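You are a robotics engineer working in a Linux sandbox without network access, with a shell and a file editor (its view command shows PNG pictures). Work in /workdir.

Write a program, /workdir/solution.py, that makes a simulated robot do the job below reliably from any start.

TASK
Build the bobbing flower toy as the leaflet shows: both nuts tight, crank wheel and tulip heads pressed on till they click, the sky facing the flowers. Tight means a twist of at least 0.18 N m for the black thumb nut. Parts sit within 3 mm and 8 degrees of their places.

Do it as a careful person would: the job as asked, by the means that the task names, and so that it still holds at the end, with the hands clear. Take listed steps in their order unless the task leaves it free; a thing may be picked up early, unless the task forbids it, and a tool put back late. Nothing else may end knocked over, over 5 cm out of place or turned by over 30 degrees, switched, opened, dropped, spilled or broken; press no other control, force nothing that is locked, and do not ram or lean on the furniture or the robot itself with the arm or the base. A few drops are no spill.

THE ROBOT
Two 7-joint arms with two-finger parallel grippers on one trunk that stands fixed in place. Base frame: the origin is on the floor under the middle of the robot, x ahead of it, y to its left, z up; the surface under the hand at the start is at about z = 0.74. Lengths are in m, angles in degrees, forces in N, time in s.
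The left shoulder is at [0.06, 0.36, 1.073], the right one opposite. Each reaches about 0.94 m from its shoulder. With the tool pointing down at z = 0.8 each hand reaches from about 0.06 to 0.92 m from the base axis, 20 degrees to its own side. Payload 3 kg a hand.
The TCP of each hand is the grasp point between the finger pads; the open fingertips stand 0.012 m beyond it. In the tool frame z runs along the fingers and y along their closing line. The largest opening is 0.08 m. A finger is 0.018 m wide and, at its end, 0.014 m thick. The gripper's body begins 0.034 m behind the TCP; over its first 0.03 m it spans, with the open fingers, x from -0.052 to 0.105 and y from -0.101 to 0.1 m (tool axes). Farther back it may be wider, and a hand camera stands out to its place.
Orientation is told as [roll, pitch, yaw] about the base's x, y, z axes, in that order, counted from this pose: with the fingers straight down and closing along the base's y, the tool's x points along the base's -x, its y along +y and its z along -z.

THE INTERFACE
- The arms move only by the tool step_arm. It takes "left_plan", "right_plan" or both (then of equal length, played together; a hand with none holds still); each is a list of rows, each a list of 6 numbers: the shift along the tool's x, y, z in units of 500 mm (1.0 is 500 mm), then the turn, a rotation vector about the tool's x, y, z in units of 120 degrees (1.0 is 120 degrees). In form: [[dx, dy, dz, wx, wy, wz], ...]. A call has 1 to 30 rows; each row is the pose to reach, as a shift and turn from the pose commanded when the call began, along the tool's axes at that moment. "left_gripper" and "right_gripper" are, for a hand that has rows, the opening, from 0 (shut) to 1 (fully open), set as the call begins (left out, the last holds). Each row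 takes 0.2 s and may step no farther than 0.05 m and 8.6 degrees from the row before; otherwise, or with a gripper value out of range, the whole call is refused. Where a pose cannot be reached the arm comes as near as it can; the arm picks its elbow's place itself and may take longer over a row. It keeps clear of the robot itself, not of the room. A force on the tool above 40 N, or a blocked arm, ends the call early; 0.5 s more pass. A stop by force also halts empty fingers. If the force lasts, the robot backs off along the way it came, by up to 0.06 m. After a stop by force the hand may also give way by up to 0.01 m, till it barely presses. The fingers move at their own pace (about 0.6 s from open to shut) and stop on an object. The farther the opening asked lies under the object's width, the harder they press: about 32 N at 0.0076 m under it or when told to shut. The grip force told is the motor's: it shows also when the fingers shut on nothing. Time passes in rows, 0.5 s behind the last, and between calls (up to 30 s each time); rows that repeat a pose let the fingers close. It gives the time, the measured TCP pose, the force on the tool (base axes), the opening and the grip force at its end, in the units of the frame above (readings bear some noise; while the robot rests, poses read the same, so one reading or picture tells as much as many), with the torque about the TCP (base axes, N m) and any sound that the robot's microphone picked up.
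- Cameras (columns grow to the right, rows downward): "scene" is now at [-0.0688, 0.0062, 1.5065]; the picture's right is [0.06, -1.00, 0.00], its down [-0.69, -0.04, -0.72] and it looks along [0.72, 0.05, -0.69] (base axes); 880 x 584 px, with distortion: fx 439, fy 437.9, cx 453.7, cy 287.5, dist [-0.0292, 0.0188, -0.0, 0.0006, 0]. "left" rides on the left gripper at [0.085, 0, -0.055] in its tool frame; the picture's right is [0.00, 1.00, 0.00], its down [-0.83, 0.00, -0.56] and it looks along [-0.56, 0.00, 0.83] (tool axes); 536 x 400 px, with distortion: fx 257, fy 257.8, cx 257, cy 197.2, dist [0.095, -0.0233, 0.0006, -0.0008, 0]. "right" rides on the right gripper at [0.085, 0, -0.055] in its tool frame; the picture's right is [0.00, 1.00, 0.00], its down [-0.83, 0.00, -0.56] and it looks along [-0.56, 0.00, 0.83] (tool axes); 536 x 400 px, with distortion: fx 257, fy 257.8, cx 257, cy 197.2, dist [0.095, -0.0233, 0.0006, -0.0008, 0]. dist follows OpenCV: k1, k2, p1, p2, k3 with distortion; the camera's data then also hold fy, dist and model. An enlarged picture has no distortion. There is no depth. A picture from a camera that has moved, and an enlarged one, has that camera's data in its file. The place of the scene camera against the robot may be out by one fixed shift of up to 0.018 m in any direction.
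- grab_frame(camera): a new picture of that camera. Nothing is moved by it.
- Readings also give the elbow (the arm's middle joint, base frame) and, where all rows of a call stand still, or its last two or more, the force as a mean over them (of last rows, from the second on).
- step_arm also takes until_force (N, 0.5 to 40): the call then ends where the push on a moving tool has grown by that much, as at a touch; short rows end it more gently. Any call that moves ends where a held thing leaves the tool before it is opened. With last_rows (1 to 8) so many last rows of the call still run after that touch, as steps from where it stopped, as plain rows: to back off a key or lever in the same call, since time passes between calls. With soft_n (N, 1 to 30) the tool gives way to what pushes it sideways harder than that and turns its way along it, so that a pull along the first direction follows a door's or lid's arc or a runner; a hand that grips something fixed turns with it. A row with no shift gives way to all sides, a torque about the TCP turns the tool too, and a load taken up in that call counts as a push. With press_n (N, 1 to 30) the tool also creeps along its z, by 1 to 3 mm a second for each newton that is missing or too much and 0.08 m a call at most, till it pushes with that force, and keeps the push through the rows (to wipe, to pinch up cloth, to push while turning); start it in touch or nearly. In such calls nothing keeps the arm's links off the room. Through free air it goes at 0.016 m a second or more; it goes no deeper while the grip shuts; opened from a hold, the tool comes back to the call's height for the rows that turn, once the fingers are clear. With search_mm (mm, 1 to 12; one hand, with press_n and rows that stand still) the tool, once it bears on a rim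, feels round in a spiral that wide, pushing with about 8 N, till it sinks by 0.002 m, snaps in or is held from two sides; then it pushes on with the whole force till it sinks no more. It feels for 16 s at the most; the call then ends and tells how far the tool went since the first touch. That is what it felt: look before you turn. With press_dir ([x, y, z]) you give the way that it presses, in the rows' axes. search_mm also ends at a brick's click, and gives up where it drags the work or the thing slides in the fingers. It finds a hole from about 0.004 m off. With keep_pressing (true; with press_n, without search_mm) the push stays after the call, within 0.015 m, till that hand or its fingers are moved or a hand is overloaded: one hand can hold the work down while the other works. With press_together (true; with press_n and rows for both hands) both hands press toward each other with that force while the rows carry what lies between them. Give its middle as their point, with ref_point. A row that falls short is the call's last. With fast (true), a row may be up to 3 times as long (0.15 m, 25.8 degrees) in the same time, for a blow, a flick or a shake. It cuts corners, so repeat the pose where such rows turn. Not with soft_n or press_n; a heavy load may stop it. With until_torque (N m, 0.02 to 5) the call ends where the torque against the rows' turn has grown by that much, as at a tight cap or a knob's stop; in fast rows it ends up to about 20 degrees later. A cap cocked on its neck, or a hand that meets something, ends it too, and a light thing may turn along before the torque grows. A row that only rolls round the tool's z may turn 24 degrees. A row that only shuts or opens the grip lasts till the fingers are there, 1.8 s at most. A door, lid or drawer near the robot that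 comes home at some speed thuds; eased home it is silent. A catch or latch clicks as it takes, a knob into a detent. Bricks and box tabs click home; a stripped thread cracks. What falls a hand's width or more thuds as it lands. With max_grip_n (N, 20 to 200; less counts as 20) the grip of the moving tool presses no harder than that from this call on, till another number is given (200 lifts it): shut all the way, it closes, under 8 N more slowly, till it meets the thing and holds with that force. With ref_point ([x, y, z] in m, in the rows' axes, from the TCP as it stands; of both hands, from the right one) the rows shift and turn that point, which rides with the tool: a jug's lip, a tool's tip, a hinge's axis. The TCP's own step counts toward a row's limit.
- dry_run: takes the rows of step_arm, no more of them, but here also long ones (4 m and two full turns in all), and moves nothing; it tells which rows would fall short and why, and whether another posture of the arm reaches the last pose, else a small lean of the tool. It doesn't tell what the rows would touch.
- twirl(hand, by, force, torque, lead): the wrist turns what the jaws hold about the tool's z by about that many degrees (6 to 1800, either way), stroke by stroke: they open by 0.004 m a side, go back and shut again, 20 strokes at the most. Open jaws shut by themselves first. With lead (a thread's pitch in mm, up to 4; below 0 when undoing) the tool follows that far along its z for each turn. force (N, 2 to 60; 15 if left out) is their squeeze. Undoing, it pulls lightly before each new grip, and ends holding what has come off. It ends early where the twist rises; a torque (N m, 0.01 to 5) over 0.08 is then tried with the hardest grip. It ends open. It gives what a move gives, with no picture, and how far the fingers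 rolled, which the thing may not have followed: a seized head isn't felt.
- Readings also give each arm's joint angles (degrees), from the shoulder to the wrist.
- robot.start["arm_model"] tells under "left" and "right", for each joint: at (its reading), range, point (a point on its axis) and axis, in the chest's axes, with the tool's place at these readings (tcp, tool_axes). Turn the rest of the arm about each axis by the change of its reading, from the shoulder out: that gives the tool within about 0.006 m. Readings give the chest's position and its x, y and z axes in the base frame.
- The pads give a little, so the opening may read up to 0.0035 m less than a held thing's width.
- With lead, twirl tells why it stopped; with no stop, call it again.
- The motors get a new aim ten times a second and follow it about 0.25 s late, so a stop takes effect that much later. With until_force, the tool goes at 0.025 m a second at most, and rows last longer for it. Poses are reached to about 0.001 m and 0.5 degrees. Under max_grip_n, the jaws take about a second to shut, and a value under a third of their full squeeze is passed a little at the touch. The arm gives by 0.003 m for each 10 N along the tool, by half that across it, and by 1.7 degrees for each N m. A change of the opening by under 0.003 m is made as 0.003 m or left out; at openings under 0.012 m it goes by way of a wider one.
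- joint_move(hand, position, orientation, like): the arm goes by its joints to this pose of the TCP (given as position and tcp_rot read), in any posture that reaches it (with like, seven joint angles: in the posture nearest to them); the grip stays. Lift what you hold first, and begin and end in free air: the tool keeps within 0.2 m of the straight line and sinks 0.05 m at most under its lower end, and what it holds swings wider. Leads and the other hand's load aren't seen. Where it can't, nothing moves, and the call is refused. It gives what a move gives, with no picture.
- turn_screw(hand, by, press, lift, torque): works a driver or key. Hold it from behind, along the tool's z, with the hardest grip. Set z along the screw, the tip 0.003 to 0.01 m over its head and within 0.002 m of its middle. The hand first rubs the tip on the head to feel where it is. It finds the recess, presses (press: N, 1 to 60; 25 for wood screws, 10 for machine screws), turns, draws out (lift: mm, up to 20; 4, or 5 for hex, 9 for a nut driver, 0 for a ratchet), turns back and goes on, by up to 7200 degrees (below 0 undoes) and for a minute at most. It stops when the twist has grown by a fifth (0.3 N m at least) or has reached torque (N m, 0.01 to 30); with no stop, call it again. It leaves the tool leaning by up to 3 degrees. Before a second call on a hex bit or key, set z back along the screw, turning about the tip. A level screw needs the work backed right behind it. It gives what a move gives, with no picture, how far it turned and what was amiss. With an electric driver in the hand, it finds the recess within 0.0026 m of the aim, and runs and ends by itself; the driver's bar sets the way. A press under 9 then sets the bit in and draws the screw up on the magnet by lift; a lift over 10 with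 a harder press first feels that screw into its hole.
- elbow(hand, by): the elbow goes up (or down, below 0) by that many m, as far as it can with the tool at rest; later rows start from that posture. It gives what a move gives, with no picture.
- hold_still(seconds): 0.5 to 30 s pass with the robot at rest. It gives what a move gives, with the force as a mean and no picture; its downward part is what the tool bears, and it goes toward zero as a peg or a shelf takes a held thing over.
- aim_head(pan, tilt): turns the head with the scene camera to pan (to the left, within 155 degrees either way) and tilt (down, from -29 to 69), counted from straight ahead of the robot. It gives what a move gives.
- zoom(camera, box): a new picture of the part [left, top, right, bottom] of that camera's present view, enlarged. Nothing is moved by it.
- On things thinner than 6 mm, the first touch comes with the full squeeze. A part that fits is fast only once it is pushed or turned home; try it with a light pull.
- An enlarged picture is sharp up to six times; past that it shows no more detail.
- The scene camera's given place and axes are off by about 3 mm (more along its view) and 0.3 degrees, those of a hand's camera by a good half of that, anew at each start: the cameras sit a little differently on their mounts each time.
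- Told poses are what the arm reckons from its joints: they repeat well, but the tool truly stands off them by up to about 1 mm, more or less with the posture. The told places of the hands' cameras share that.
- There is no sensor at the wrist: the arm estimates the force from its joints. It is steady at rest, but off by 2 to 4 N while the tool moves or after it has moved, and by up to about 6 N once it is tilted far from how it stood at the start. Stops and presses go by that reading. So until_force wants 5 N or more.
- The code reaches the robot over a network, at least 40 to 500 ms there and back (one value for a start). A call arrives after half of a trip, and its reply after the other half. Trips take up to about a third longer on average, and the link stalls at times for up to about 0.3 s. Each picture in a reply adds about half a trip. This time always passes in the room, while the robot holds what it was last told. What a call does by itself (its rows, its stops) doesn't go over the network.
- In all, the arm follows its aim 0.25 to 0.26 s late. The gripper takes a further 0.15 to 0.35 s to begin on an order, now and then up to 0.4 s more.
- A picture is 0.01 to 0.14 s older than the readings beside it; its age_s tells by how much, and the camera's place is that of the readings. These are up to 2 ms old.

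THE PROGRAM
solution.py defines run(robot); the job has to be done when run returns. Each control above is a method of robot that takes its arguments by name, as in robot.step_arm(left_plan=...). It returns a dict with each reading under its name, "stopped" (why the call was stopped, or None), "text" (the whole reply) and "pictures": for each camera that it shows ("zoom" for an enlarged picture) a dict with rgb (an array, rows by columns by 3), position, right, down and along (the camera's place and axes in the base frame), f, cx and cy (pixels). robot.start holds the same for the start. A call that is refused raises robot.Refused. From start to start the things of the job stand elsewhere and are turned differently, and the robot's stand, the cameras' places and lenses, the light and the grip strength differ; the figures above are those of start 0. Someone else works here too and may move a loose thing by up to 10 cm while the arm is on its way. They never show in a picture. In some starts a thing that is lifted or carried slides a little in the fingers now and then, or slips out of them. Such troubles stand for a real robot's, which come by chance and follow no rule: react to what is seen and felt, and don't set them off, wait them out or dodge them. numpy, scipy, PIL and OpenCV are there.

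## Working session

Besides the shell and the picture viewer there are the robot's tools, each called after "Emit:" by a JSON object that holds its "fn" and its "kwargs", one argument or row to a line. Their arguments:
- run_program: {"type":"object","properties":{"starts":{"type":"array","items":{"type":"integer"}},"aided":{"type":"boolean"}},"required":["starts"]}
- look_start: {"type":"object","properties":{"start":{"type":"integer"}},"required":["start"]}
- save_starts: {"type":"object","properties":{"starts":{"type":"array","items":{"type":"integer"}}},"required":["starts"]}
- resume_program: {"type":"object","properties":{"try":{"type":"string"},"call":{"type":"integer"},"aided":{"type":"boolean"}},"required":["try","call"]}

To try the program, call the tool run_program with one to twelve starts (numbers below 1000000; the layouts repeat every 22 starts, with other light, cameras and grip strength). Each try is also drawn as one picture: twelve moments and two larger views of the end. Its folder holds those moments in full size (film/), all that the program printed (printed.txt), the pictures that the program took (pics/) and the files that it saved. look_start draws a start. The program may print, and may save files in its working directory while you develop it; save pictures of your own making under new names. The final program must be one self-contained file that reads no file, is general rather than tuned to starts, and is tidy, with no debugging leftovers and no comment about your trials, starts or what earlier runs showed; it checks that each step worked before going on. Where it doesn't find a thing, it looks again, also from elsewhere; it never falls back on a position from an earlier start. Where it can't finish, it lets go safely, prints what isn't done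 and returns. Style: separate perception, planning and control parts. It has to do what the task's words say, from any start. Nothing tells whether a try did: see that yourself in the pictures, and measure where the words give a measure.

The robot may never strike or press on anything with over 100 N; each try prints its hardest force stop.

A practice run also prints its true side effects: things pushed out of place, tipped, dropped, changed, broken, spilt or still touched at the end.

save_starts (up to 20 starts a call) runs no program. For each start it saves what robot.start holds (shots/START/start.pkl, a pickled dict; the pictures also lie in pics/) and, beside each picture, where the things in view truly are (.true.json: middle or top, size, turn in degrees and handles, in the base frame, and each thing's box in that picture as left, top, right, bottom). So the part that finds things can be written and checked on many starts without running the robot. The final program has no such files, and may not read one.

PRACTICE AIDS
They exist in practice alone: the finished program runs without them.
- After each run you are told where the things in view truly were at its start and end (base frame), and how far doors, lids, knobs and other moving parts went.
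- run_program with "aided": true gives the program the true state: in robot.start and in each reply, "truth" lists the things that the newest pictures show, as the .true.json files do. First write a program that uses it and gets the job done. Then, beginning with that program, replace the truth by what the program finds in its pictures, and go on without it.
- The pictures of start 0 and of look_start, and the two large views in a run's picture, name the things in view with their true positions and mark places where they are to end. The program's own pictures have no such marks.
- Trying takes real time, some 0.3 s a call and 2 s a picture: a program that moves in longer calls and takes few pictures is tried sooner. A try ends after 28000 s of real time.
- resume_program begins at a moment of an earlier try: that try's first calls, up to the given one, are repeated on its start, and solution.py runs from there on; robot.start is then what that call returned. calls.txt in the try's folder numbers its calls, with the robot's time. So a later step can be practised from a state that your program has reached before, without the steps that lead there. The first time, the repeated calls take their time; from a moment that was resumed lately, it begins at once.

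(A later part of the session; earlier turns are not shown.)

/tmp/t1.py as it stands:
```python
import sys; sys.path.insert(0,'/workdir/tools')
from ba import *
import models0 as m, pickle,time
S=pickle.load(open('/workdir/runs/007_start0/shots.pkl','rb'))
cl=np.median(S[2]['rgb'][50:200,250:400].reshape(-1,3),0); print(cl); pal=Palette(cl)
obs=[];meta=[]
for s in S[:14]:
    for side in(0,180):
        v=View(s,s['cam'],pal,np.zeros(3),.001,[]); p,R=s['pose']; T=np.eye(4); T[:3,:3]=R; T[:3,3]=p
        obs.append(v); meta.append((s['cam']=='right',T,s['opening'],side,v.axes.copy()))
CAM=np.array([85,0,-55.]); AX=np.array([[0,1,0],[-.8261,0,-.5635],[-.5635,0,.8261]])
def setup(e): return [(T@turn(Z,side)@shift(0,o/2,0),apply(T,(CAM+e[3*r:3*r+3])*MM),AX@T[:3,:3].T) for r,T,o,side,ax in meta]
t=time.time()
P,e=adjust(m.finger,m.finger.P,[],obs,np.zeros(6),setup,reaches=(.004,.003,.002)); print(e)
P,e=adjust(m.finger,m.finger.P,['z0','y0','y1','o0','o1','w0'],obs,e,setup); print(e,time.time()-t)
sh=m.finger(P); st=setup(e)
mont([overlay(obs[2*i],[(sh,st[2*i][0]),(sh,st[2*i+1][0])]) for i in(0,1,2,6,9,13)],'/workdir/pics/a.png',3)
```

```bash
cd /workdir && cat src/50*.py
```

```text
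# ======================================================================================================
# Planning
# ======================================================================================================

DOWN = np.diag([-1.0, 1.0, -1.0, 1.0])
HANDS = ("left", "right")
SHOULDERS = {"left": np.array([0.06, 0.36, 1.073]), "right": np.array([0.06, -0.36, 1.073])}
MIDDLE_ROLL = {"left": -45.0, "right": 45.0}
WRIST_BACK, WRIST_OFFSET, LONGEST_STRETCH, WIDEST_ROLL = 0.207, 0.088, 0.708, 150.0
EYE = np.array([0.085, 0.0, -0.055])
EYE_AXES = np.array([[0.0, 1.0, 0.0], [-0.8261, 0.0, -0.5635], [-0.5635, 0.0, 0.8261]])
WIDE_OPEN = 0.08
LEAST_GAP = 0.0015


def tool_pose(position, yaw=0.0, lean=0.0):
    """The tool turned by yaw from straight down, with its fingers leaning out toward that heading."""
    return shift(position) @ turn(Z, yaw) @ turn(Y, -lean) @ DOWN


def toward_shoulder(side, tools):
    """The way from the last joint's head to the shoulder, in the tools' axes."""
    way = SHOULDERS[side] - tools[..., :3, 3] + WRIST_BACK * tools[..., :3, 2]
    return np.einsum("...i,...ij->...j", way, tools[..., :3, :3])


def posture(side, tools):
    """How far the arm is stretched (m), its last joint is rolled from mid-range and its wrist is bent (degrees)."""
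    x, y, z = np.moveaxis(toward_shoulder(side, tools), -1, 0)
    return (np.hypot(np.hypot(x, y) - WRIST_OFFSET, z), wrap(np.degrees(np.arctan2(y, x)) - MIDDLE_ROLL[side]),
            np.degrees(np.arctan2(np.hypot(x, y), -z)))


def strain(side, tools, widest_roll=WIDEST_ROLL):
    """What it costs the arm to stand at these tool poses; infinite where it can't."""
    stretch, roll, bend = posture(side, tools)
    lean = np.degrees(np.arccos(np.clip(-tools[..., 2, 2], -1, 1)))
    cost = (lean / 40) ** 2 + (np.maximum(stretch - 0.67, 0) / 0.03) ** 2 + (np.maximum(abs(roll) - 100, 0) / 40) ** 2
    able = (0.3 < stretch) & (stretch < LONGEST_STRETCH) & (abs(roll) < widest_roll) & (bend > 22) & (bend < 135)
    return np.where(able & (lean < 80), cost, np.inf)


def within_reach(side, T):
    """The pose drawn toward the shoulder as far as the arm's length asks."""
    for _ in range(3):
        excess = max(posture(side, T)[0] - LONGEST_STRETCH + 0.001, 0)
        T = shift(unit((SHOULDERS[side] - at(T)) * (1, 1, 0)) * excess) @ T
    return T


def arm_rods(side, T):
    """The wrist and the forearm as rods: (one end, other end, radius)."""
    offset = T[:3, :3] @ unit(toward_shoulder(side, T) * (1, 1, 0))
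    wrist = at(T) - WRIST_BACK * T[:3, 2] + WRIST_OFFSET * offset
    axle = 0.05 * np.cross(T[:3, 2], offset)
    return [(wrist - axle, wrist + axle, 0.056), (wrist, wrist + 0.3 * unit(SHOULDERS[side] + 0.15 * Z - wrist), 0.058)]


def finger_boxes(opening):
    one = FINGER_BOXES + (0, opening / 2, 0)
    return np.vstack([one, np.sort(one * (1, -1, 1), axis=1)])


def lowest(boxes, poses):
    """The height over the table of the boxes' lowest corner, at each pose."""
    up = poses[..., 2, :3]
    return (up @ boxes.mean(axis=1).T - abs(up) @ (boxes[:, 1] - boxes[:, 0]).T / 2).min(axis=-1) + poses[..., 2, 3] - TABLE


def arm_cloud(side, T, berth=0.02):
    """Points on a skin that lies at some distance around an arm."""
    parts = [apply(T, grid(*[steps(a - berth, b + berth, 0.016) for a, b in box.T]))
             for box in np.vstack([HAND_BOXES, finger_boxes(WIDE_OPEN)[[0, 5]]])]
    ball = unit(grid(*[(-1, -0.4, 0.4, 1)] * 3))
    parts += [a + s * (b - a) + (radius + berth) * ball for a, b, radius in arm_rods(side, T) for s in steps(0, 1, 0.1)]
    return np.vstack(parts)


class Space:
    """What an arm has to keep clear of, as points."""

    FAR = 0.03

    def __init__(self, clouds):
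        points = np.vstack(clouds)
        self.points = points[np.argsort(points[:, 2])].astype(np.float32)
        self.heights = self.points[:, 2].copy()

    def above(self, z):
        return self.points[np.searchsorted(self.heights, np.float32(z - self.FAR)):]

    def gap(self, boxes, T):
        """The distance between the points and the boxes at that pose, up to FAR."""
        to_local, boxes = inverse(T).astype(np.float32), boxes.astype(np.float32)
        local = to_local[:3, :3] @ self.above(TABLE + lowest(boxes, T)).T + to_local[:3, 3:]
        for axis in (2, 0, 1):
            low, high = boxes[:, 0, axis].min() - self.FAR, boxes[:, 1, axis].max() + self.FAR
            local = local[:, (local[axis] > low) & (local[axis] < high)]
        outside = np.maximum(np.maximum(boxes[:, 0, :, None] - local, local - boxes[:, 1, :, None]), 0)
        return float(np.sqrt((outside ** 2).sum(axis=1).min(initial=self.FAR ** 2)))

    def body_gap(self, side, T):
        """The same for hand, wrist and forearm, with the table counted in."""
        gap = min(self.gap(HAND_BOXES, T), lowest(HAND_BOXES, T))
        for a, b, radius in arm_rods(side, T):
            bottom = min(a[2], b[2]) - radius
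            points = self.above(bottom) - a
            beside = points - np.outer(np.clip(points @ (b - a) / ((b - a) @ (b - a)), 0, 1), b - a)
            gap = min(gap, np.sqrt((beside ** 2).sum(axis=1).min(initial=1)) - radius, bottom - TABLE)
        return gap

    def hand_gap(self, side, T, opening):
        return min(self.body_gap(side, T), self.gap(finger_boxes(opening), T))


def tightness(gap):
    return np.inf if gap < LEAST_GAP else (max(0.008 - gap, 0) / 0.004) ** 2


# ---- Paths

def swing_and_yaw(T):
    swing = turn_onto(-Z, T[:3, 2])
    return turn_vector(swing), heading((inverse(swing) @ T @ DOWN)[:3, 0])


def righted(T, share):
    """The tool with that share of its lean taken back."""
    swing = swing_and_yaw(T)[0]
    return turn_about(at(T), turn(swing, -share * norm(swing))) @ T


def glide(side, start, goal, step, step_turn=7.5):
    """Poses along a straight line to the goal, yawing the way round that the wrist's range allows."""
    (swing0, yaw0), (swing1, yaw1) = swing_and_yaw(start), swing_and_yaw(goal)
    swept = wrap(heading(at(goal) - SHOULDERS[side]) - heading(at(start) - SHOULDERS[side]))
    about = posture(side, goal)[1] - posture(side, start)[1] + swept
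    yawed = about + wrap(yaw1 - yaw0 - about)
    count = int(np.ceil(max(norm(at(goal) - at(start)) / step, (abs(yawed) + norm(swing1 - swing0)) / step_turn, 1)))
    poses = []
    for s in np.arange(1, count + 1) / count:
        swing = swing0 + s * (swing1 - swing0)
        poses.append(shift(at(start) + s * (at(goal) - at(start))) @ turn(swing, norm(swing))
                     @ turn(Z, yaw0 + s * yawed) @ DOWN)
    return poses


def route(side, start, goal, space, opening, load=None):
    """A low, clear way to the goal in three stretches: up, across and down. None if there is none."""
    def gap(T):
        held = space.gap(load.shape.boxes, T @ load.local) if load else Space.FAR
        return min(space.hand_gap(side, T, opening), held)

    def stretch(a, b):
        return [within_reach(side, T) for T in glide(side, a, b, 0.03)]

    def narrowest(poses, needed):
        least = Space.FAR
        for T in poses:
            least = min(least, gap(T))
            if least < needed:
                break
        return least

    best, best_gap = None, 0.004
    least_up, least_down = (min(0.7 * gap(T), 0.008) for T in (start, goal))
    for righting, back, rise in itertools.product((0, 0.5), (0, 0.06, 0.15), (0, 0.025, 0.05, 0.08, 0.12, 0.16, 0.21, 0.27)):
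        top = max(start[2, 3], goal[2, 3]) + rise
        first, last = (within_reach(side, shift(-back, 0, top - T[2, 3]) @ righted(T, righting)) for T in (start, goal))
        up, across, down = stretch(start, first), stretch(first, last), stretch(last, goal)
        if top > 1.25 or np.isinf(strain(side, np.array(across), WIDEST_ROLL + 10)).any():
            continue
        width = narrowest(across, best_gap)
        if width > best_gap and narrowest(up, least_up) >= least_up and narrowest(down, least_down) >= least_down:
            best, best_gap = (up, across, down), width
            if width > 0.02:
                break
    return best


# ---- Grips

class Station:
    """A pose of a part, and the straight way and its length by which the part leaves or comes to it.

    Square: the fingers have to point along that way. Short: how far the part has yet to drop from there.
    Spares: by how much the open fingers may stand wider than the part."""

    def __init__(self, pose, way=Z, length=0.015, cost=0.0, square=False, short=0.0, spares=(0.022, 0.013, 0.007)):
        self.pose, self.way, self.length, self.cost = pose, way, length, cost
        self.square, self.short, self.spares = square, short, spares


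def first_station(thing):
    """Where a thing is taken. The sky leans back in its rack, and the closing fingers tip it forward."""
    if thing.kind is SKY and thing.root.kind is RACKS[2][0]:
        righted = thing.parent.pose @ SKY_RIGHTED
        return Station(righted, righted[:3, 2], 0.03, spares=(0.06,))
    return Station(thing.pose, length=0.05 if thing.root.kind is BASE else 0.035 if thing.parent else 0.015)


class Grip:
    """How one hand stands at a part at a station, how wide it opens there and how it backs away when empty."""

    def __init__(self, side, tool, width, station, space, own):
        self.side, self.tool, self.width, self.station = side, tool, width, station
        self.opening, self.back, self.cost = None, None, np.inf
        carried = [shift(station.way * station.length * part) @ tool for part in (0.33, 0.67, 1)]
        body = min(space.body_gap(side, tool), own.gap(HAND_BOXES, tool))
        if body < LEAST_GAP or np.isinf(strain(side, carried[-1])):
            return
        fingers = {}
        for spare in station.spares:
            opening = min(width + spare, WIDE_OPEN)
            boxes = finger_boxes(opening)
            if lowest(boxes, tool) > 0.001:
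                fingers[opening] = min(space.gap(boxes, tool), own.gap(boxes, tool) + 0.001)
        if not fingers or max(fingers.values()) < LEAST_GAP:
            return
        self.opening = max(fingers, key=fingers.get)
        gap = min(body, fingers[self.opening], *(space.hand_gap(side, T, width) for T in carried))
        for way in (-tool[:3, 2], unit(Z - tool[:3, 2]), Z):
            poses = [shift(way * length) @ tool for length in (0.012, 0.025, 0.04, 0.055)]
            if gap >= LEAST_GAP and np.isfinite(strain(side, poses[-1])):
                cost = tightness(min(gap, *(min(space.hand_gap(side, T, self.opening), own.gap(HAND_BOXES, T),
                                                own.gap(finger_boxes(self.opening), T) + 0.001) for T in poses)))
                if cost < self.cost - 0.2:
                    self.cost, self.back = cost, way * 0.055
                if cost < tightness(gap) + 0.2:
                    break


def grasps(holds):
    """Tool poses in a part's frame all round each hold's closing line, with their widths and costs."""
    poses, widths, costs = [], [], []
    for point, line, width, cost, *only in holds:
        way = only[0] if only else np.cross(unit(np.cross(line, Z if abs(line[2]) < 0.9 else X)), line)
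        frame = at_mm(*point)
        frame[:3, :3] = np.column_stack([np.cross(line, way), line, way])
        around = [frame @ T @ flip for T in spins(Y, 360 if only else 15) for flip in spins(Z, 180)]
        poses, widths, costs = poses + around, widths + [width * MM] * len(around), costs + [cost] * len(around)
    return np.array(poses), np.array(widths), np.array(costs)


def plan_carries(kind, start, goals, stops, space, count, holding=None, hands=HANDS):
    """The cheapest chain of so many carries from the start to one of the goals, as pairs of grips; or None.

    Between two carries the part rests at one of the stops. A part that is in a hand already comes with
    holding: (side, tool pose in the part's frame, width). Clearances are checked only for the chain in the lead."""
    if count > 1 and not stops:
        return None
    poses, widths, costs = grasps(kind.holds)
    if holding:
        poses, widths, costs = np.vstack([poses, [holding[1]]]), np.append(widths, holding[2]), np.append(costs, 0)
    stations = [start, *goals, *(stops if count > 1 else ())]
    table = np.empty((len(stations), len(HANDS), len(poses), len(kind.twins)), np.float32)
    for index, station in enumerate(stations):
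        tools = station.pose @ kind.twins[None] @ poses[:, None]
        able = (lowest(finger_boxes(0.02), tools) > 0.001) & (lowest(HAND_BOXES, tools) > LEAST_GAP)
        if station.square:
            able &= -tools[..., :3, 2] @ station.way > np.cos(np.radians(5))
        for hand, side in enumerate(HANDS):
            table[index, hand] = np.where(able & (side in hands), strain(side, tools), np.inf) + costs[:, None] / 2 + station.cost
    grips = {}
    if holding:
        table[0], table[1:, 1 - HANDS.index(holding[0]), -1] = np.inf, np.inf
        table[0, HANDS.index(holding[0]), -1, 0] = 0
        grips[0, HANDS.index(holding[0]), len(poses) - 1, 0] = None
    cheapest = table.min(axis=-1).reshape(len(stations), -1)
    ends = np.arange(1, 1 + len(goals))
    layers = [np.array([0])] + [np.arange(1 + len(goals), len(stations))] * (count - 1) + [ends]
    own = {}
    for _ in range(1500):
        chain = cheapest_chain(cheapest, layers)
        if chain is None:
            return None
        entries = [(index, *divmod(column, len(poses))) for index, column in chain]
        entries = [(*entry, int(table[entry].argmin())) for entry in entries]
        unchecked = [entry for entry in entries if entry not in grips]
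        if not unchecked:
            return [(grips[a], grips[b]) for a, b in zip(entries[::2], entries[1::2])]
        for index, hand, grasp, twin in unchecked:
            station = stations[index]
            if index not in own:
                own[index] = Space([apply(station.pose, kind.shape.cloud)])
            grip = Grip(HANDS[hand], station.pose @ kind.twins[twin] @ poses[grasp], widths[grasp], station, space, own[index])
            grips[index, hand, grasp, twin] = grip
            table[index, hand, grasp, twin] += grip.cost
            cheapest[index, hand * len(poses) + grasp] = table[index, hand, grasp].min()
    return None


def cheapest_chain(costs, layers):
    """Through one station of each layer, keeping a grasp (column) from each to the next: [(station, column), ...]."""
    total, trail = np.zeros(1), []
    for here, there in zip(layers, layers[1:]):
        taken = total[:, None] + costs[here]
        brought = taken.min(axis=0) + costs[there]
        trail.append((here[taken.argmin(axis=0)], there, brought.argmin(axis=1)))
        total = brought.min(axis=1)
    if not np.isfinite(total).any():
        return None
    station, chain = layers[-1][total.argmin()], []
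    for origins, there, columns in reversed(trail):
        column = int(columns[np.flatnonzero(there == station)[0]])
        chain = [(int(origins[column]), column), (int(station), column)] + chain
        station = origins[column]
    return chain


def resting_places(kind, space, count=2):
    """Stations on free spots of the table where a part can be put down to be taken anew."""
    spots = grid(steps(0.56, 0.76, 0.02), steps(-0.4, 0.4, 0.02))
    room = cKDTree(space.points[space.heights < TABLE + 0.2][::3, :2]).query(spots)[0] - kind.shape.radius
    costs = (np.maximum(0.05 - room, 0) / 0.025) ** 2 + np.hypot(spots[:, 0] - 0.58, spots[:, 1]) * 6
    costs[(room < 0.006) | (spots[:, 0] - kind.shape.radius < 0.51)] = np.inf
    stations = []
    for _ in range(count):
        k = costs.argmin()
        if np.isfinite(costs[k]):
            stations += [Station(shift(*spots[k], 0) @ turn(Z, yaw) @ T, cost=costs[k] / 2)
                         for T, period in kind.rests[:kind.steady] for yaw in range(0, period, 45)]
            costs[np.linalg.norm(spots - spots[k], axis=1) < 0.1] = np.inf
    return stations


# ---- Sliding things within reach

def nudged(T, ahead, aside, yaw):
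    """Poses on the table within these ranges of a pose: along x, along y, and turned either way."""
    return np.array([shift(x, y, 0) @ turn_about(at(T), turn(Z, angle)) @ T
                     for x, y, angle in grid(steps(*ahead, 0.005), steps(*aside, 0.01), steps(-yaw, yaw, 3))])


def room_around(shape, T, spots):
    """How far the nearest of the spots lies outside a thing's footprint; below 0 if one lies within."""
    outside = abs((spots - T[:2, 3]) @ T[:2, :2]) - shape.boxes[0, 1, :2]
    return (np.linalg.norm(np.maximum(outside, 0), axis=1) + np.minimum(outside.max(axis=1), 0)).min()


def shadow(points, height, step):
    return np.unique(np.round(points[points[:, 2] < TABLE + height, :2] / step), axis=0) * step


def overreach(side, poses, tools, easy=0.665):
    """A cost for each of the poses, by how far the arm must stretch to the nearest of the tool poses given in it."""
    return (np.maximum(posture(side, poses[:, None] @ np.array(tools))[0].min(axis=1) - easy, 0) / 0.012) ** 2


def roomy_pose(shape, start, poses, costs, space):
    """The cheapest of the poses to which a thing can slide without touching anything; room around it counts too."""
    taken = shadow(space.points, 0.1, 0.003)

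    def room(T):
        return room_around(shape, T, taken)

    best, least, needed = start, np.inf, min(room(start) - 0.001, 0.006)
    for k in np.argsort(costs):
        if costs[k] >= least:
            break
        cost = costs[k] + (max(0.015 - room(poses[k]), 0) / 0.006) ** 2
        if cost < least and all(room(between(start, poses[k], share)) > needed for share in steps(0.2, 1, 0.2)):
            best, least = poses[k], cost
    return best


def building_site(base, space):
    """A free pose for the toy at which each hand reaches its stud from straight above."""
    poses = nudged(base, (-0.12, 0.02), (-0.06, 0.06), 24)
    costs = np.linalg.norm(poses[:, :2, 3] - base[:2, 3], axis=1) * 5 + (poses[:, 0, 0] / 0.25) ** 2
    for side, stud in zip(HANDS, STUDS):
        costs += overreach(side, poses, [at_mm(*stud, 135) @ DOWN], 0.66)
    return roomy_pose(BASE.shape, base, poses, costs, space)


def giving_way(rack, home, space):
    """A pose for a rack, hardly off its home, that leaves the most room behind it."""
    poses = nudged(home, (-0.04, 0), (-0.01, 0.01), 15)
    costs = np.array([apply(T, rack.shape.corners)[:, 0].max() / 0.004 + abs(T[1, 3] - home[1, 3]) / 0.01 for T in poses])
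    return roomy_pose(rack.shape, rack.pose, poses, costs, space)


SKY_GRASPS = [at_mm(-84, 0, 145) @ turn(Y, -tilt) @ DOWN for tilt in (45, 60, 75)]
FENCE_GRASP = grasps([picket_hold(1, 27, 45)])[0][0]


def swung_in(rack, home, space):
    """Where the sky's rack gets when it is pulled by the fence's left end till the left hand reaches the sky."""
    angles = steps(0, 21, 1.5)
    poses = np.array([rack.pose @ turn_about((0.115, 0, 0), turn(Z, angle)) for angle in angles])
    costs = overreach("left", poses @ SKY_RIGHTED, SKY_GRASPS, 0.685) * 4 + angles / 10
    costs[[norm(at(T) - at(home)) > 0.043 or norm(turn_vector(inverse(home) @ T)) > 25 for T in poses]] = np.inf
    return roomy_pose(rack.shape, rack.pose, poses, costs, space)


def finishing_site(base, fence, space):
    """A free pose for the toy that leaves the left hand room to take the fence, and has both slots in its reach."""
    poses = nudged(base, (-0.04, 0.04), (-0.14, 0.02), 18)
    needed = shadow(arm_cloud("left", fence @ FENCE_GRASP, 0), 0.16, 0.012)
    costs = np.array([(max(-room_around(BASE.shape, T, needed), 0) / 0.012) ** 2 + 5 * norm(at(T) - at(base)) for T in poses])
    costs += overreach("left", poses @ FENCE_SLOT, [FENCE_GRASP], 0.675) + overreach("left", poses @ SKY_SLOT, SKY_GRASPS)
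    return roomy_pose(BASE.shape, base, poses, costs + (poses[:, 0, 0] / 0.25) ** 2, space)


# ---- Points of view

def visible_outline(eye, target, shapes, others):
    """For each of the placed shapes, how many of its outline's points near the target can be seen from the eye."""
    along = unit(target - eye)
    right = unit(np.cross(along, Z))
    camera = Camera(eye, [right, np.cross(along, right), along], norm(target - eye) / 0.0012, (40, 40), (80, 80))
    return [len(Outline(camera, *placed, [p for p in shapes if p is not placed] + others, 400).points) for placed in shapes]


def view_worth(eye, target, first_eye, shapes, others):
    """What a second picture from that eye adds to one from the first."""
    crossing = np.sin(np.radians(angle_between(target - eye, target - first_eye))) if first_eye is not None else 1
    return crossing * np.prod(np.minimum(visible_outline(eye, target, shapes, others), 80) / 80) ** (1 / len(shapes))


def lookouts(side, target, first_eye, shapes, others, space):
    """Clear tool poses from which a hand's camera sees the target well, the best first, with their worth."""
    options = []
    for yaw, dip, distance in grid(range(-165, 180, 15), (18, 30, 45), (0.27, 0.34, 0.42)):
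        T = tool_pose((0, 0, 0), yaw, 36 - dip)
        sight = apply(turn(Z, yaw) @ turn(Y, dip), X)
        T = shift(target - distance * sight - apply(T, EYE)) @ T
        crossing = np.sin(np.radians(angle_between(sight, target - first_eye))) if first_eye is not None else 1
        options.append((crossing, (1.2 - distance) / (1 + 0.2 * float(strain(side, T))), T))
    found = []
    for crossing, ease, T in sorted(options, key=lambda option: -option[0] * option[1]):
        if len(found) == 24 or crossing * ease <= max([0] + [worth for worth, _ in found]):
            break
        if space.hand_gap(side, T, WIDE_OPEN) > 0.02:
            found.append((ease * view_worth(apply(T, EYE), target, first_eye, shapes, others), T))
    return sorted(found, key=lambda option: -option[0])
```

```bash
cd /workdir && cat src/60*.py src/80*.py dev/t3.py dev/t1.py dev/build.py
```

```text
# ======================================================================================================
# Control
# ======================================================================================================

class Mishap(Exception):
    """Something didn't go as planned; the step may be tried again."""


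class Sensor:
    """What is known of one camera."""

    def __init__(self, picture):
        self.told = Camera(picture["position"], [picture["right"], picture["down"], picture["along"]], picture["f"],
                           (picture["cx"], picture["cy"]), np.shape(picture["rgb"])[1::-1])
        self.error, self.palette = np.zeros(3), None


class Arm:
    """One arm with its gripper. A held thing is its load; while it works at close quarters, it is engaged in a grip."""

    STILL_ROWS = 3

    def __init__(self, rig, side):
        self.rig, self.side, self.load, self.load_width, self.engaged = rig, side, None, 0.0, None

    @property
    def pose(self):
        T = shift(self.rig.readings[self.side + "_position"])
        T[:3, :3] = Rotation.from_euler("xyz", self.rig.readings[self.side + "_tcp_rot"], degrees=True).as_matrix()
        return T @ DOWN

    @property
    def opening(self):
        return self.rig.readings[self.side + "_opening"]

    @property
    def force(self):
        return np.array(self.rig.readings[self.side + "_contact_force"])

    @property
    def joints(self):
        return np.array(self.rig.readings[self.side + "_joint angles"])

    @property
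    def other(self):
        return self.rig.arms[HANDS[1 - HANDS.index(self.side)]]

    @property
    def fingers(self):
        return [(FINGER, self.pose @ T @ shift(0, self.opening / 2, 0)) for T in spins(Z, 180)]

    @property
    def links(self):
        """All of the arm that can hide something from a camera."""
        ends = SHOULDERS[self.side], np.array(self.rig.readings[self.side + "_elbow"]), arm_rods(self.side, self.pose)[1][0]
        return [(HAND, self.pose), *self.fingers, *[(LIMB, shift(a) @ turn_onto(Z, b - a)) for a, b in zip(ends, ends[1:])]]

    def run(self, poses, opening=None, **options):
        """Runs through the poses. False if a touch that was asked for ended that early."""
        poses = list(poses)
        if opening is not None:
            options[self.side + "_gripper"] = float(np.clip(opening / WIDE_OPEN, 0, 1))
        while poses:
            back = inverse(self.pose)
            rows = [np.append(at(back @ T) / 0.5, turn_vector(back @ T) / 120) for T in poses[:30]]
            count = max(1, next((k for k, row in enumerate(rows) if max(norm(row[:3]), norm(row[3:])) > 1), len(rows)))
            reply = self.rig.call("step_arm", **{self.side + "_plan": np.array(rows[:count]).tolist()}, **options)
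            stopped = reply["stopped"] or ""
            poses = poses[count:]
            options.pop(self.side + "_gripper", None)
            if self.load and ("left the tool" in stopped or self.opening < self.load_width / 2):
                name = self.load.kind.name
                self.load.forget()
                self.load = None
                raise Mishap(f"the {name} slipped out of the fingers")
            if "passed its limit" in stopped or (stopped and not {"until_force", "search_mm"} & set(options)):
                raise Mishap(f"the {self.side} arm was stopped: {stopped}")
            if stopped:
                return False
        return True

    def line(self, goal, step=0.012, settle=True, **options):
        """Goes straight to a pose near by."""
        poses = glide(self.side, self.pose, goal, step, 5.0)
        return self.run(poses + poses[-1:] * (self.STILL_ROWS * settle), **options)

    def unwind(self, goal, joints):
        """Goes through free air to a pose, in the posture nearest to these joint angles."""
        angles = Rotation.from_matrix((goal @ DOWN)[:3, :3]).as_euler("xyz", degrees=True)
        self.rig.call("joint_move", hand=self.side, position=at(goal).tolist(), orientation=angles.tolist(), like=joints)

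    def press(self, way, force, rows=5, **options):
        """Creeps along a way till the tool pushes with that force."""
        self.run([self.pose] * rows, press_n=force, press_dir=(way @ self.pose[:3, :3]).tolist(), **options)

    def twirl(self, by, torque):
        """Turns a nut stroke by stroke, and tells whether the twist has reached that torque."""
        stopped = self.rig.call("twirl", hand=self.side, by=by, torque=torque, lead=PITCH)["stopped"]
        if stopped and "twist" not in stopped:
            raise Mishap(f"the {self.side} arm was stopped: {stopped}")
        return bool(stopped)

    def set_opening(self, opening, **options):
        self.run([self.pose], opening, **options)

    def grip(self, width, **options):
        """Shuts the fingers, and tells whether they have met something of about that width."""
        self.set_opening(0, **options)
        return width * 0.8 - 0.003 < self.opening < width * 1.1 + 0.002


class Rig:
    """The robot: its arms and its cameras."""

    def __init__(self, robot):
        self.robot, self.readings, self.clicks = robot, robot.start, 0
        self.arms = {side: Arm(self, side) for side in HANDS}
        self.sensors = {name: Sensor(robot.start["pictures"][name]) for name in ("scene", *HANDS)}

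    def call(self, tool, **arguments):
        try:
            reply = getattr(self.robot, tool)(**arguments)
        except self.robot.Refused as refusal:
            raise Mishap(f"{tool} was refused: {refusal}") from None
        if "left_position" in reply:
            self.readings = reply
        self.clicks += any(sound in str(reply.get("heard")) for sound in ("snap", "click"))
        return reply

    def camera(self, name):
        camera, error = copy.copy(self.sensors[name].told), self.sensors[name].error
        if name in self.arms:
            T = self.arms[name].pose
            camera.origin, camera.axes = apply(T, EYE + error), EYE_AXES @ T[:3, :3].T
        else:
            camera.origin = camera.origin + error
        return camera

    def look(self, name, points, slack=0.0003):
        """An enlarged picture of these points."""
        camera = self.camera(name)
        picture = self.call("zoom", camera=name, box=camera.box_around(points))["pictures"]["zoom"]
        hands = [link for arm in self.arms.values() for link in arm.links]
        view = View(picture, name, camera, slack, hands, self.sensors[name].palette)
        if view.palette is None:
            pixels = view.project(grid(steps(0.53, 0.95, 0.015), steps(-0.55, 0.55, 0.015), [TABLE]))[0]
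            view.palette = self.sensors[name].palette = Palette(view.colours(pixels[view.shows(pixels)][None])[0])
        return view


# Where the toy and the racks are pinched to slide or to steady them.
BY_WALL = [((-115, 0, z), Y, 55.2, cost) for z, cost in ((60, 0), (70, 0.3), (80, 0.6))]
BY_DECK = [((x, 0, z), Y, 55.7, abs(x) / 200) for x in (-118, -105, -60, 0, 60, 105, 118) for z in (98, 102)]
BY_POSTS = [((x, -12, 34), X, 10, 0) for x in (-82, 82)]
BY_PICKET = [(apply(at_mm(0, -27.3, 8), point * MM) / MM, *rest)
             for point, *rest in (picket_hold(-1, slant, lean) for slant in (27, 33) for lean in (60, 52, 45))]


def leaflet_steps(world):
    """The parts in the leaflet's order, each with its seat. In the toy's frame x runs to the right and y away."""
    base = world.base
    (camshaft,), (deck,), (crank,), (toadstool,), (fence,), (sky,) = map(
        world.of_kind, (CAMSHAFT, DECK, CRANK, TOADSTOOL, FENCE, SKY))
    stems, tulips = ([world.of_kind(kind)[0] for kind in kinds] for kinds in (STEMS, TULIPS))
    for wall, x in zip(world.of_kind(WALL), (-115, 115)):
        yield wall, Seat(base, at_mm(x, 0, 6), 14, [(0, -20, 0), (0, 20, 0)])
    yield camshaft, Seat(base, at_mm(0, 0, 60), 38, [(-115, 0, -5), (115, 0, -5)], spin=15)
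    yield deck, Seat(base, at_mm(0, 0, 92), 25, [(*stud, 0) for stud in STUDS])
    for nut, stud in zip(world.of_kind(NUT), STUDS):
        yield nut, Seat(base, at_mm(*stud, 104), 13, square=True, bites=6.3)
    yield crank, Seat(base, at_mm(125, 0, 60), 15.5, way=X, spin=45, bites=3)
    for k in (2, 0, 1):
        yield stems[k], Seat(base, at_mm(52 * (k - 1), 0, 81), 37, sinks=12)
    for k, leaf in zip((2, 0, 1), world.of_kind(LEAF)):
        yield leaf, Seat(stems[k], at_mm(0, 0, STEM_LENGTHS[k] - 44), 44, drops=(0, 10, 20, 28))
    for k in (2, 0, 1):
        yield tulips[k], Seat(stems[k], at_mm(0, 0, STEM_LENGTHS[k] - 11), 11, bites=5.5)
    yield fence, Seat(base, FENCE_SLOT, 14, [(-30, 0, 0), (30, 0, 0)], drops=(0, 5))
    yield toadstool, Seat(base, at_mm(-85, -48, 6), 14, drops=(0, 5))
    yield sky, Seat(base, SKY_SLOT, 14, [(-45, 0, 0), (45, 0, 0)], drops=(0, 5))
def run(robot):
    b=restore(robot,'/workdir/runs/037_start0/cp_i14.pkl'); w=b.world
    S=list(leaflet_steps(w))
    for t,s in S[13:15]: t.pose=s.nearest(t)
    try:
        for k,(t,s) in enumerate(S):
            if 15<=k<=16:
                b.make_room(t)
                if k==16: checkpoint(b,'room')
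                b.persist(b.install,t,s,tries=1 if k>15 else 4); checkpoint(b,f'i{k}')
    except Mishap as e: print('MISHAP',e)
    finally: flush()
def run(robot):
    b=Builder(robot)
    try:
        [b.calibrate_hand(a) for a in b.arms.values()]; b.calibrate_head(); b.survey(); checkpoint(b,'survey')
        LOG([(t.kind.name,at(t.pose).round(3).tolist()) if t.known else t.kind.name+' ???' for t in b.world.things])
        print([t.kind.name for t in b.world.things if not t.known], {k:(s.error*1000).round(1).tolist() for k,s in b.rig.sensors.items()})
    finally: flush()
"""usage: build.py [hook]  -> concatenates src/*.py into flower.py (importable) and solution.py (plus a dev hook)"""
import glob,sys
def text(): return ''.join(open(f).read() for f in sorted(glob.glob('/workdir/src/[0-9]*.py')))
if __name__=='__main__':
    t=text(); open('/workdir/dev/flower.py','w').write(t)
    if len(sys.argv)>1:
        for h in sys.argv[1:]:
            if h!='final': t+='\n\n'+open(f'/workdir/dev/{h}.py').read()
        open('/workdir/solution.py','w').write(t)
```

```bash
cd /workdir && cat src/70*.py
```

```text
# ======================================================================================================
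# The job
# ======================================================================================================

PARKED = {"left": tool_pose((0.40, 0.55, 1.0), -25), "right": tool_pose((0.40, -0.55, 1.0), 25)}
PARKED_JOINTS = [-29, -35, 0, 148, 0, 65, -54]
HOVER, STANDOFF = 0.005, 0.035
TOY_PLAY = (3, 3, 0.7, 0.2, 0.2, 1)


def ball(centre, radius):
    return centre + radius * np.vstack([np.eye(3), -np.eye(3)])


def corners_of(things, margin=0.008):
    return np.vstack([ball(corner, margin) for thing in things for corner in apply(thing.pose, thing.shape.corners)])


class Handler:
    """Finds things, takes them, carries them and puts them down."""

    def __init__(self, robot):
        self.rig, self.world = Rig(robot), World()
        self.arms = self.rig.arms

    # ---- Getting about

    def space(self, arm=None, without=()):
        loads = [each.load for each in self.arms.values() if each is arm]
        return Space(self.world.clouds([*without, *loads]) + ([arm_cloud(arm.other.side, arm.other.pose)] if arm else []))

    def travel(self, arm, goal, opening=None, tolerance=0.012):
        """Takes a hand to a pose by a clear way."""
        stretches = route(arm.side, arm.pose, goal, self.space(arm), opening or arm.opening, arm.load)
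        if stretches is None:
            raise Mishap(f"there is no clear way for the {arm.side} hand")
        poses = [T for stretch in stretches for T in stretch + stretch[-1:]]
        arm.run(poses + poses[-1:] * 2, opening)
        if norm(at(arm.pose) - at(goal)) > tolerance:
            raise Mishap(f"the {arm.side} hand fell short of its goal")

    def park(self, *arms):
        """Takes hands out of the way, and brings their elbows up again, as these wander from move to move."""
        for arm in arms:
            if norm(at(arm.pose) - at(PARKED[arm.side])) > 0.02:
                self.travel(arm, PARKED[arm.side], None if arm.load else WIDE_OPEN, 0.15)
            if abs(arm.joints - PARKED_JOINTS).max() > 20:
                arm.unwind(PARKED[arm.side], PARKED_JOINTS)

    def recover(self):
        """Backs the hands out of wherever they were working, and looks at everything anew."""
        for arm in sorted(self.arms.values(), key=lambda arm: arm.load is None):
            if arm.engaged and arm.load:
                station = arm.engaged.station
                if arm.line(shift(station.way * station.length) @ arm.pose, 0.004, until_force=15):
                    arm.engaged = None
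            if arm.engaged:
                self.withdraw(arm)
        self.survey()

    # ---- Looking

    def overview(self):
        (x, y), (dx, dy) = WORK_AREA
        return self.rig.look("scene", np.vstack([grid((x - dx, x + dx), (y - dy, y + dy), [TABLE]), (x + dx, y, TABLE + 0.25)]))

    def calibrate_hand(self, arm):
        """Finds how a hand's camera sits, from its own fingers seen against the table."""
        for x, y in ((0.52, 0.33), (0.48, 0.25), (0.56, 0.4)):
            T = tool_pose((x, y * np.sign(SHOULDERS[arm.side][1]), 1.02), lean=-12)
            arm.run(glide(arm.side, arm.pose, T, 0.04) + [T] * 4, WIDE_OPEN)
            view = self.rig.look(arm.side, apply(arm.pose, grid((-0.02, 0.02), (-0.06, 0.06), [0])))
            error = mount_error(view, arm.fingers)
            if error is not None:
                self.rig.sensors[arm.side].error = error @ arm.pose[:3, :3]
                arm.run(glide(arm.side, arm.pose, PARKED[arm.side], 0.04))
                return
        raise Mishap(f"the {arm.side} camera doesn't show its fingers")

    def calibrate_head(self):
        """Finds how the head's camera sits, from the toy's base as a hand's camera sees it."""
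        base, arm = self.world.base, self.arms["right"]
        if not find(self.world, base, [self.overview()]):
            raise Mishap("the base isn't in sight")
        head = self.rig.look("scene", corners_of([base], 0.02), 0.015)
        rough, views = base.pose, []
        for yaw in (0, 70):
            T = shift(base.middle[0], base.middle[1], 1.0) @ turn(Z, yaw) @ shift(-0.14, 0, 0) @ DOWN
            self.travel(arm, within_reach(arm.side, T))
            views.append(self.rig.look(arm.side, corners_of([base], 0.03)))
        self.park(arm)
        if not track(self.world, base, views, spread=(10, 10, 1, 0.2, 0.2, 10)):
            raise Mishap("the base isn't in sight")
        self.rig.sensors["scene"].error += at(base.pose) - at(rough)
        head.origin = head.origin + at(base.pose) - at(rough)
        fixed = Guess(base.shape, base.pose, base.pose, np.zeros(6))
        fit([fixed], [head])
        self.rig.sensors["scene"].error += fixed.camera_shifts["scene"]

    def survey(self):
        """Brings the place of everything on the table up to date, as the head sees it."""
        self.park(*self.arms.values())
        views = [self.overview()]
        roots = [thing for thing in self.world.things if thing.parent is None]
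        for root in roots:
            if root.known and not track(self.world, root, views, far=0.01):
                root.forget()
        for root in roots:
            if not root.known:
                find(self.world, root, views)

    def sight(self, thing, arm):
        """Corrects a standing thing's pose with a hand's camera."""
        root = thing.root
        views = [self.rig.look(arm.side, corners_of([thing], 0.012 if thing is root else 0.025))]
        if not track(self.world, root, views, far=0.02):
            raise Mishap(f"the {root.kind.name} isn't where it was")
        if thing is not root:
            guess = refit(self.world, thing, views, (1, 1, 0.3, 2, 2, 2))
            if not trusted(guess):
                raise Mishap(f"the {thing.kind.name} isn't where it was")
            thing.pose = guess.pose

    def sight_load(self, arm):
        thing = arm.load
        if not track_held(self.world, thing, arm.pose, [self.rig.look(arm.side, corners_of([thing], 0.015))]):
            raise Mishap(f"the {thing.kind.name} can't be made out in the fingers")

    def eyes_on(self, arm, target, things):
        """The cameras to watch a hand's work with: its own, and the head's or the other hand's, brought to the side."""
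        helper, first = arm.other, self.rig.camera(arm.side).origin
        shapes = [(thing.shape, thing.pose) for thing in things]
        others = self.world.placed(things) + arm.links
        by_head = 0.6 * view_worth(self.rig.camera("scene").origin, target, first, shapes, others + helper.links)
        if not helper.engaged:
            for worth, T in lookouts(helper.side, target, first, shapes, others, self.space(helper))[:3]:
                if worth > max(by_head, 0.1) and route(helper.side, helper.pose, T, self.space(helper), WIDE_OPEN):
                    self.travel(helper, T, WIDE_OPEN)
                    return [arm.side, helper.side]
        return [arm.side, "scene"] if by_head > 0.1 else [arm.side]

    # ---- Taking and letting go

    def plan(self, thing, goals):
        """The first carry of the shortest chain that brings a thing to one of the goals."""
        arm, space = thing.parent, self.space(without=[thing])
        holding = (arm.side, inverse(thing.local), arm.load_width) if isinstance(arm, Arm) else None
        stops = resting_places(thing.kind, space)
        for count in (1, 2, 3):
            chain = plan_carries(thing.kind, first_station(thing), goals, stops, space, count, holding)
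            if chain:
                return chain[0]
        raise Mishap(f"no hand can bring the {thing.kind.name} to its place")

    def reach_for(self, thing, grip):
        """Brings the open fingers round a thing."""
        arm, believed = self.arms[grip.side], thing.pose

        def tool():
            return thing.kind.like(thing.pose, believed) @ inverse(believed) @ grip.tool

        if not arm.other.engaged:
            self.park(arm.other)
        if abs(arm.joints[2]) > 45:
            self.park(arm)
        self.travel(arm, shift(grip.back) @ grip.tool, grip.opening)
        self.sight(thing, arm)
        if norm(at(tool()) - at(grip.tool)) > 0.015:
            raise Mishap(f"the {thing.kind.name} has been moved")
        arm.line(shift(grip.back * 0.8) @ tool(), settle=False)
        arm.engaged = grip
        arrived = arm.line(tool(), until_force=8)
        self.sight(thing, arm)
        if not arrived or norm(at(tool()) - at(arm.pose)) > 0.005:
            raise Mishap(f"the fingers didn't get round the {thing.kind.name}")
        if norm(at(tool()) - at(arm.pose)) > 0.001:
            arm.line(tool(), 0.002, until_force=8)
        return arm

    def pinch(self, thing, grip):
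        arm = self.reach_for(thing, grip)
        if not arm.grip(grip.width):
            raise Mishap(f"the fingers didn't close on the {thing.kind.name}")
        return arm

    def take(self, thing, grip):
        arm = self.pinch(thing, grip)
        thing.attach(arm, grip.station.pose if thing.kind is SKY else None)
        arm.load, arm.load_width = thing, arm.opening
        arm.line(shift(grip.station.way * grip.station.length) @ arm.pose, 0.006, settle=False)
        arm.engaged = None

    def withdraw(self, arm, parent=None):
        """Opens the fingers and backs away."""
        grip, arm.engaged = arm.engaged, None
        if arm.load:
            arm.load.attach(parent)
            arm.load = None
        arm.set_opening(grip.opening)
        arm.line(shift(grip.back) @ arm.pose, 0.008)

    def approach(self, grip, gap):
        """Carries the load till it is that far from its station; on the way it is seen how it lies in the fingers."""
        arm, station = self.arms[grip.side], grip.station
        self.travel(arm, within_reach(arm.side, shift(station.way * (gap + STANDOFF)) @ grip.tool))
        self.sight_load(arm)
        arm.engaged = grip
        if not arm.line(shift(station.way * gap) @ self.tool_for(arm.load, station.pose), until_force=8):
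            raise Mishap(f"the {arm.side} hand met something on its way")
        return arm

    def tool_for(self, thing, pose):
        """The tool pose that puts a held thing at that pose or at the nearest of its twins."""
        return thing.kind.like(pose, thing.pose) @ inverse(thing.local)

    def put_down(self, thing, grip):
        arm = self.approach(grip, 0.008)
        arm.line(shift(0, 0, -0.002) @ self.tool_for(thing, grip.station.pose), 0.0015, until_force=6)
        thing.pose = thing.kind.like(grip.station.pose, thing.pose)
        self.withdraw(arm)

    # ---- Holding and sliding what stands on the table

    def grips_on(self, root, holds, goal, arm=None):
        """How a hand can hold a thing that stands by itself, where it is and at a goal."""
        whole = Kind(root.kind.name, self.world.group_shape(root), [], holds=holds)
        space = self.space(arm, self.world.group(root))
        chain = plan_carries(whole, Station(root.pose), [Station(goal)], (), space, 1, hands=[arm.side] if arm else HANDS)
        if not chain:
            raise Mishap(f"no hand can get hold of the {root.kind.name}")
        return chain[0]

    def slide(self, root, goal, holds):
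        """Moves a thing along the table with all that rides on it."""
        start = root.pose
        if norm(apply(goal, root.shape.corners) - apply(start, root.shape.corners)) < 0.03:
            return
        grip, last = self.grips_on(root, holds, goal)
        arm = self.pinch(root, grip)
        start, held = root.pose, inverse(root.pose) @ arm.pose
        count = 1 + int(max(norm(at(goal) - at(start)) / 0.004, norm(turn_vector(inverse(start) @ goal)) / 1.5))
        arm.run([between(start, goal, min(k / count, 1)) @ held for k in range(1, count + 3)])
        root.pose, arm.engaged = goal, last
        self.withdraw(arm)
        self.sight(root, arm)


class Seat:
    """A part's place: its pose on its host, the way out of it and how deep the part goes in (mm).

    mouth:  where the two first meet, in the part's frame.
    spin:   if the part may be turned anyhow about its x axis, the step in which that is tried.
    sinks:  how much farther the part may go in by itself.
    bites:  how far out the part stands when it begins to need screwing or pressing.
    drops:  from how high the part may be let fall where the hand can't take it all the way."""

    def __init__(self, host, local, depth, mouth=((0, 0, 0),), way=Z, spin=360, square=False, sinks=0, bites=0, drops=(0,)):
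        self.host, self.local, self.local_way, self.spin, self.square = host, local, way, spin, square
        self.depth, self.mouth, self.sinks, self.bites, self.drops = (np.array(size) * MM
                                                                      for size in (depth, mouth, sinks, bites, drops))

    @property
    def pose(self):
        return self.host.pose @ self.local

    @property
    def way(self):
        return self.pose[:3, :3] @ self.local_way

    @property
    def entrance(self):
        return apply(self.pose, self.mouth) + self.way * self.depth

    def stations(self):
        return [Station(shift(self.way * drop) @ self.pose @ T, self.way, self.depth - drop + HOVER + 0.003,
                        drop / self.depth * 2, self.square, drop) for T in spins(X, self.spin) for drop in self.drops]

    def nearest(self, thing):
        """The seated pose that comes nearest to how the thing stands."""
        pose = thing.kind.like(self.pose, thing.pose)
        return pose @ turn(X, heading((pose[:3, :3].T @ thing.pose[:3, 1])[1:]) * (self.spin < 360))

    def misfit(self, thing):
        """How far the thing stands out of the seat, beside it (m) and askew (degrees)."""
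        seated = self.nearest(thing)
        off = thing.middle - apply(seated, thing.shape.middle)
        out = off @ self.way
        return max(out, min(0, out + self.sinks)), norm(off - out * self.way), norm(turn_vector(inverse(seated) @ thing.pose))

    def holds(self, thing):
        out, beside, askew = self.misfit(thing)
        return out < 0.0025 and beside < 0.003 and askew < 7


class Builder(Handler):
    """Puts the toy together."""

    def measure(self, arm, thing, seat, eyes):
        """Measures a held thing and its seat together, in the pictures of two cameras."""
        world, host = self.world, seat.host
        points = np.vstack([ball(point, 0.03) for point in seat.entrance] + [ball(at(arm.pose), 0.015)])
        views = [self.rig.look(name, points, 0.0003 if name == arm.side else 0.0025) for name in eyes]
        if not track_held(world, thing, arm.pose, views):
            raise Mishap(f"the {thing.kind.name} can't be made out in the fingers")
        if host is world.base:
            track(world, host, views, spread=TOY_PLAY, far=0.015)
        else:
            track_stem(world, host, views)
        apart, play = (world.moving_parts(), (2, 2, 0.7, 0.2, 0.2, 0.7)) if host is world.base else ([], (2, 2, 2, 1, 1, 0))
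        guesses = [Guess(thing.shape, thing.pose, arm.pose, HELD),
                   Guess(world.group_shape(host, apart), host.pose, shift(seat.entrance.mean(axis=0)), play)]
        fit(guesses, views, world.placed([thing, *world.group(host, apart)]), 0.0015)
        if not trusted(guesses[1]):
            raise Mishap(f"the {host.kind.name} isn't where it was")
        thing.pose, host.pose = guesses[0].pose, guesses[1].pose

    def line_up(self, arm, thing, seat, eyes):
        """Brings a held thing just in front of its seat. Gives the tool pose at which it will be home."""
        for _ in range(3):
            self.measure(arm, thing, seat, eyes)
            home = seat.nearest(thing) @ inverse(thing.local)
            hover = shift(seat.way * (seat.depth + HOVER)) @ home
            change = inverse(arm.pose) @ hover
            arm.line(hover, 0.004, until_force=8)
            if norm(at(change)) < 0.0045 and norm(turn_vector(change)) < 2.5:
                break
        return home

    def insert(self, arm, thing, seat, home):
        """Puts a held thing into its seat, as far as the hand can go; on a rim, the hand feels for the hole."""
        short = arm.engaged.station.short + seat.bites

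        def lacking():
            return (at(arm.pose) - at(home)) @ seat.way - short

        clicks = self.rig.clicks
        arm.line(shift(seat.way * (short - 0.001)) @ home, 0.0015, until_force=7)
        if lacking() > 0.002 and arm.engaged.station.short < 0.008:
            arm.press(-seat.way, 9, search_mm=3)
        if lacking() > 0.002 and self.rig.clicks == clicks:
            raise Mishap(f"the {thing.kind.name} doesn't go in")

    def release(self, arm, seat):
        """From here on the load counts as a part of the toy, so the hand won't draw it out again."""
        if arm.load:
            arm.load.attach(seat.host, seat.nearest(arm.load))
            arm.load = None

    def click_on(self, arm, thing, seat, clicks):
        """Presses a part on, no harder than it takes to hear one click more than so many."""
        for force in (12, 17, 22, 26, 30, 30):
            if self.rig.clicks == clicks:
                arm.press(-seat.way, force, rows=8)
        arm.press(-seat.way, 1, rows=8)
        self.release(arm, seat)
        if self.rig.clicks == clicks:
            raise Mishap(f"the {thing.kind.name} doesn't click")

    def screw(self, arm, seat):
        """Runs a nut down and tightens it; a weak grip may slip before the firmer twist is reached."""
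        self.release(arm, seat)
        if not any(arm.twirl(1200, 0.12) for _ in range(4)):
            raise Mishap("the nut doesn't run down")
        if not any(arm.twirl(120, torque) for torque in (0.27, 0.27, 0.27, 0.21)):
            raise Mishap("the nut doesn't get tight")

    def steady(self, arm):
        """Holds the toy by its deck."""
        base = self.world.base
        self.pinch(base, self.grips_on(base, BY_DECK, base.pose, arm)[0])

    def check(self, thing, seat, eyes):
        """Looks whether a thing that was let go sits in its seat."""
        world = self.world
        stems = [part for part in world.moving_parts() if part.kind in STEMS]
        views = [self.rig.look(name, corners_of([thing, *stems], 0.02), 0.0015) for name in eyes]
        track(world, world.base, views, [thing], TOY_PLAY, 0.015)
        for stem in stems:
            track_stem(world, stem, views)
        if seat.bites:
            return
        spun = spins(X, 360 if seat.spin == 360 else 30)
        poses = [shift(seat.way * out) @ thing.pose @ T for T in spun for out in (0, 0.007)]
        believed, seen = thing.pose, track_seated(world, thing, poses, views)
        if seen is None:
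            thing.forget()
            raise Mishap(f"the {thing.kind.name} isn't in its place")
        thing.pose = seen
        if not seat.holds(thing):
            raise Mishap(f"the {thing.kind.name} doesn't sit right")
        thing.pose = believed if thing in stems else seat.nearest(thing)

    def bring(self, thing, seat):
        """Fetches a thing, by way of the table where one carry won't do, till it hangs in front of its seat."""
        for _ in range(5):
            goals = seat.stations()
            pick, place = self.plan(thing, goals)
            if pick:
                self.take(thing, pick)
            if place.station in goals:
                return self.approach(place, place.station.length)
            self.put_down(thing, place)
        raise Mishap(f"the {thing.kind.name} doesn't get to its place")

    def regrip(self, thing, seat):
        """Takes hold again of a part that is on the toy but not yet fast."""
        here = Station(thing.pose, seat.way, 0.003, square=seat.square)
        chain = plan_carries(thing.kind, here, [here], (), self.space(without=[thing]), 1)
        if not chain:
            raise Mishap(f"no hand can get hold of the {thing.kind.name}")
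        return self.pinch(thing, chain[0][0])

    def install(self, thing, seat):
        if not thing.known:
            raise Mishap(f"the {thing.kind.name} can't be found")
        begun, clicks = seat.bites and thing.parent is seat.host, self.rig.clicks
        arm = self.regrip(thing, seat) if begun else self.bring(thing, seat)
        eyes = self.eyes_on(arm, seat.entrance.mean(axis=0), [thing, seat.host])
        home = None if begun else self.line_up(arm, thing, seat, eyes)
        if thing.kind is CRANK:
            self.steady(arm.other)
        if not begun:
            self.insert(arm, thing, seat, home)
        if thing.kind is NUT:
            self.screw(arm, seat)
        elif seat.bites:
            self.click_on(arm, thing, seat, clicks)
        self.withdraw(arm, seat.host)
        if arm.other.engaged:
            self.withdraw(arm.other)
        thing.pose = seat.nearest(thing)
        self.check(thing, seat, eyes)
        self.park(arm.other)

    def make_room(self, thing):
        """Slides the toy and the racks to where the hands can reach what comes next."""
        world = self.world
        base, (cradle, _, sky_rack, _) = world.base, world.racks

        def around(root):
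            return self.space(without=world.group(root))

        if thing.kind is WALL and len(world.group(base)) > 1:
            self.slide(base, building_site(base.pose, around(base)), BY_WALL)
        if thing is world.of_kind(NUT)[0]:
            self.slide(cradle, giving_way(cradle, cradle.home, around(cradle)), BY_POSTS)
            self.slide(base, building_site(base.pose, around(base)), BY_DECK)
        if thing.kind is FENCE:
            self.slide(sky_rack, swung_in(sky_rack, sky_rack.home, around(sky_rack)), BY_PICKET)
            self.slide(base, finishing_site(base.pose, thing.pose, around(base)), BY_DECK)

    def persist(self, step, *arguments, tries=5):
        """Tries a step till it has worked."""
        for attempt in range(tries):
            try:
                if attempt:
                    self.recover()
                return step(*arguments)
            except Mishap as mishap:
                trouble = mishap
                print(f"Trouble: {mishap}.")
        raise trouble
```

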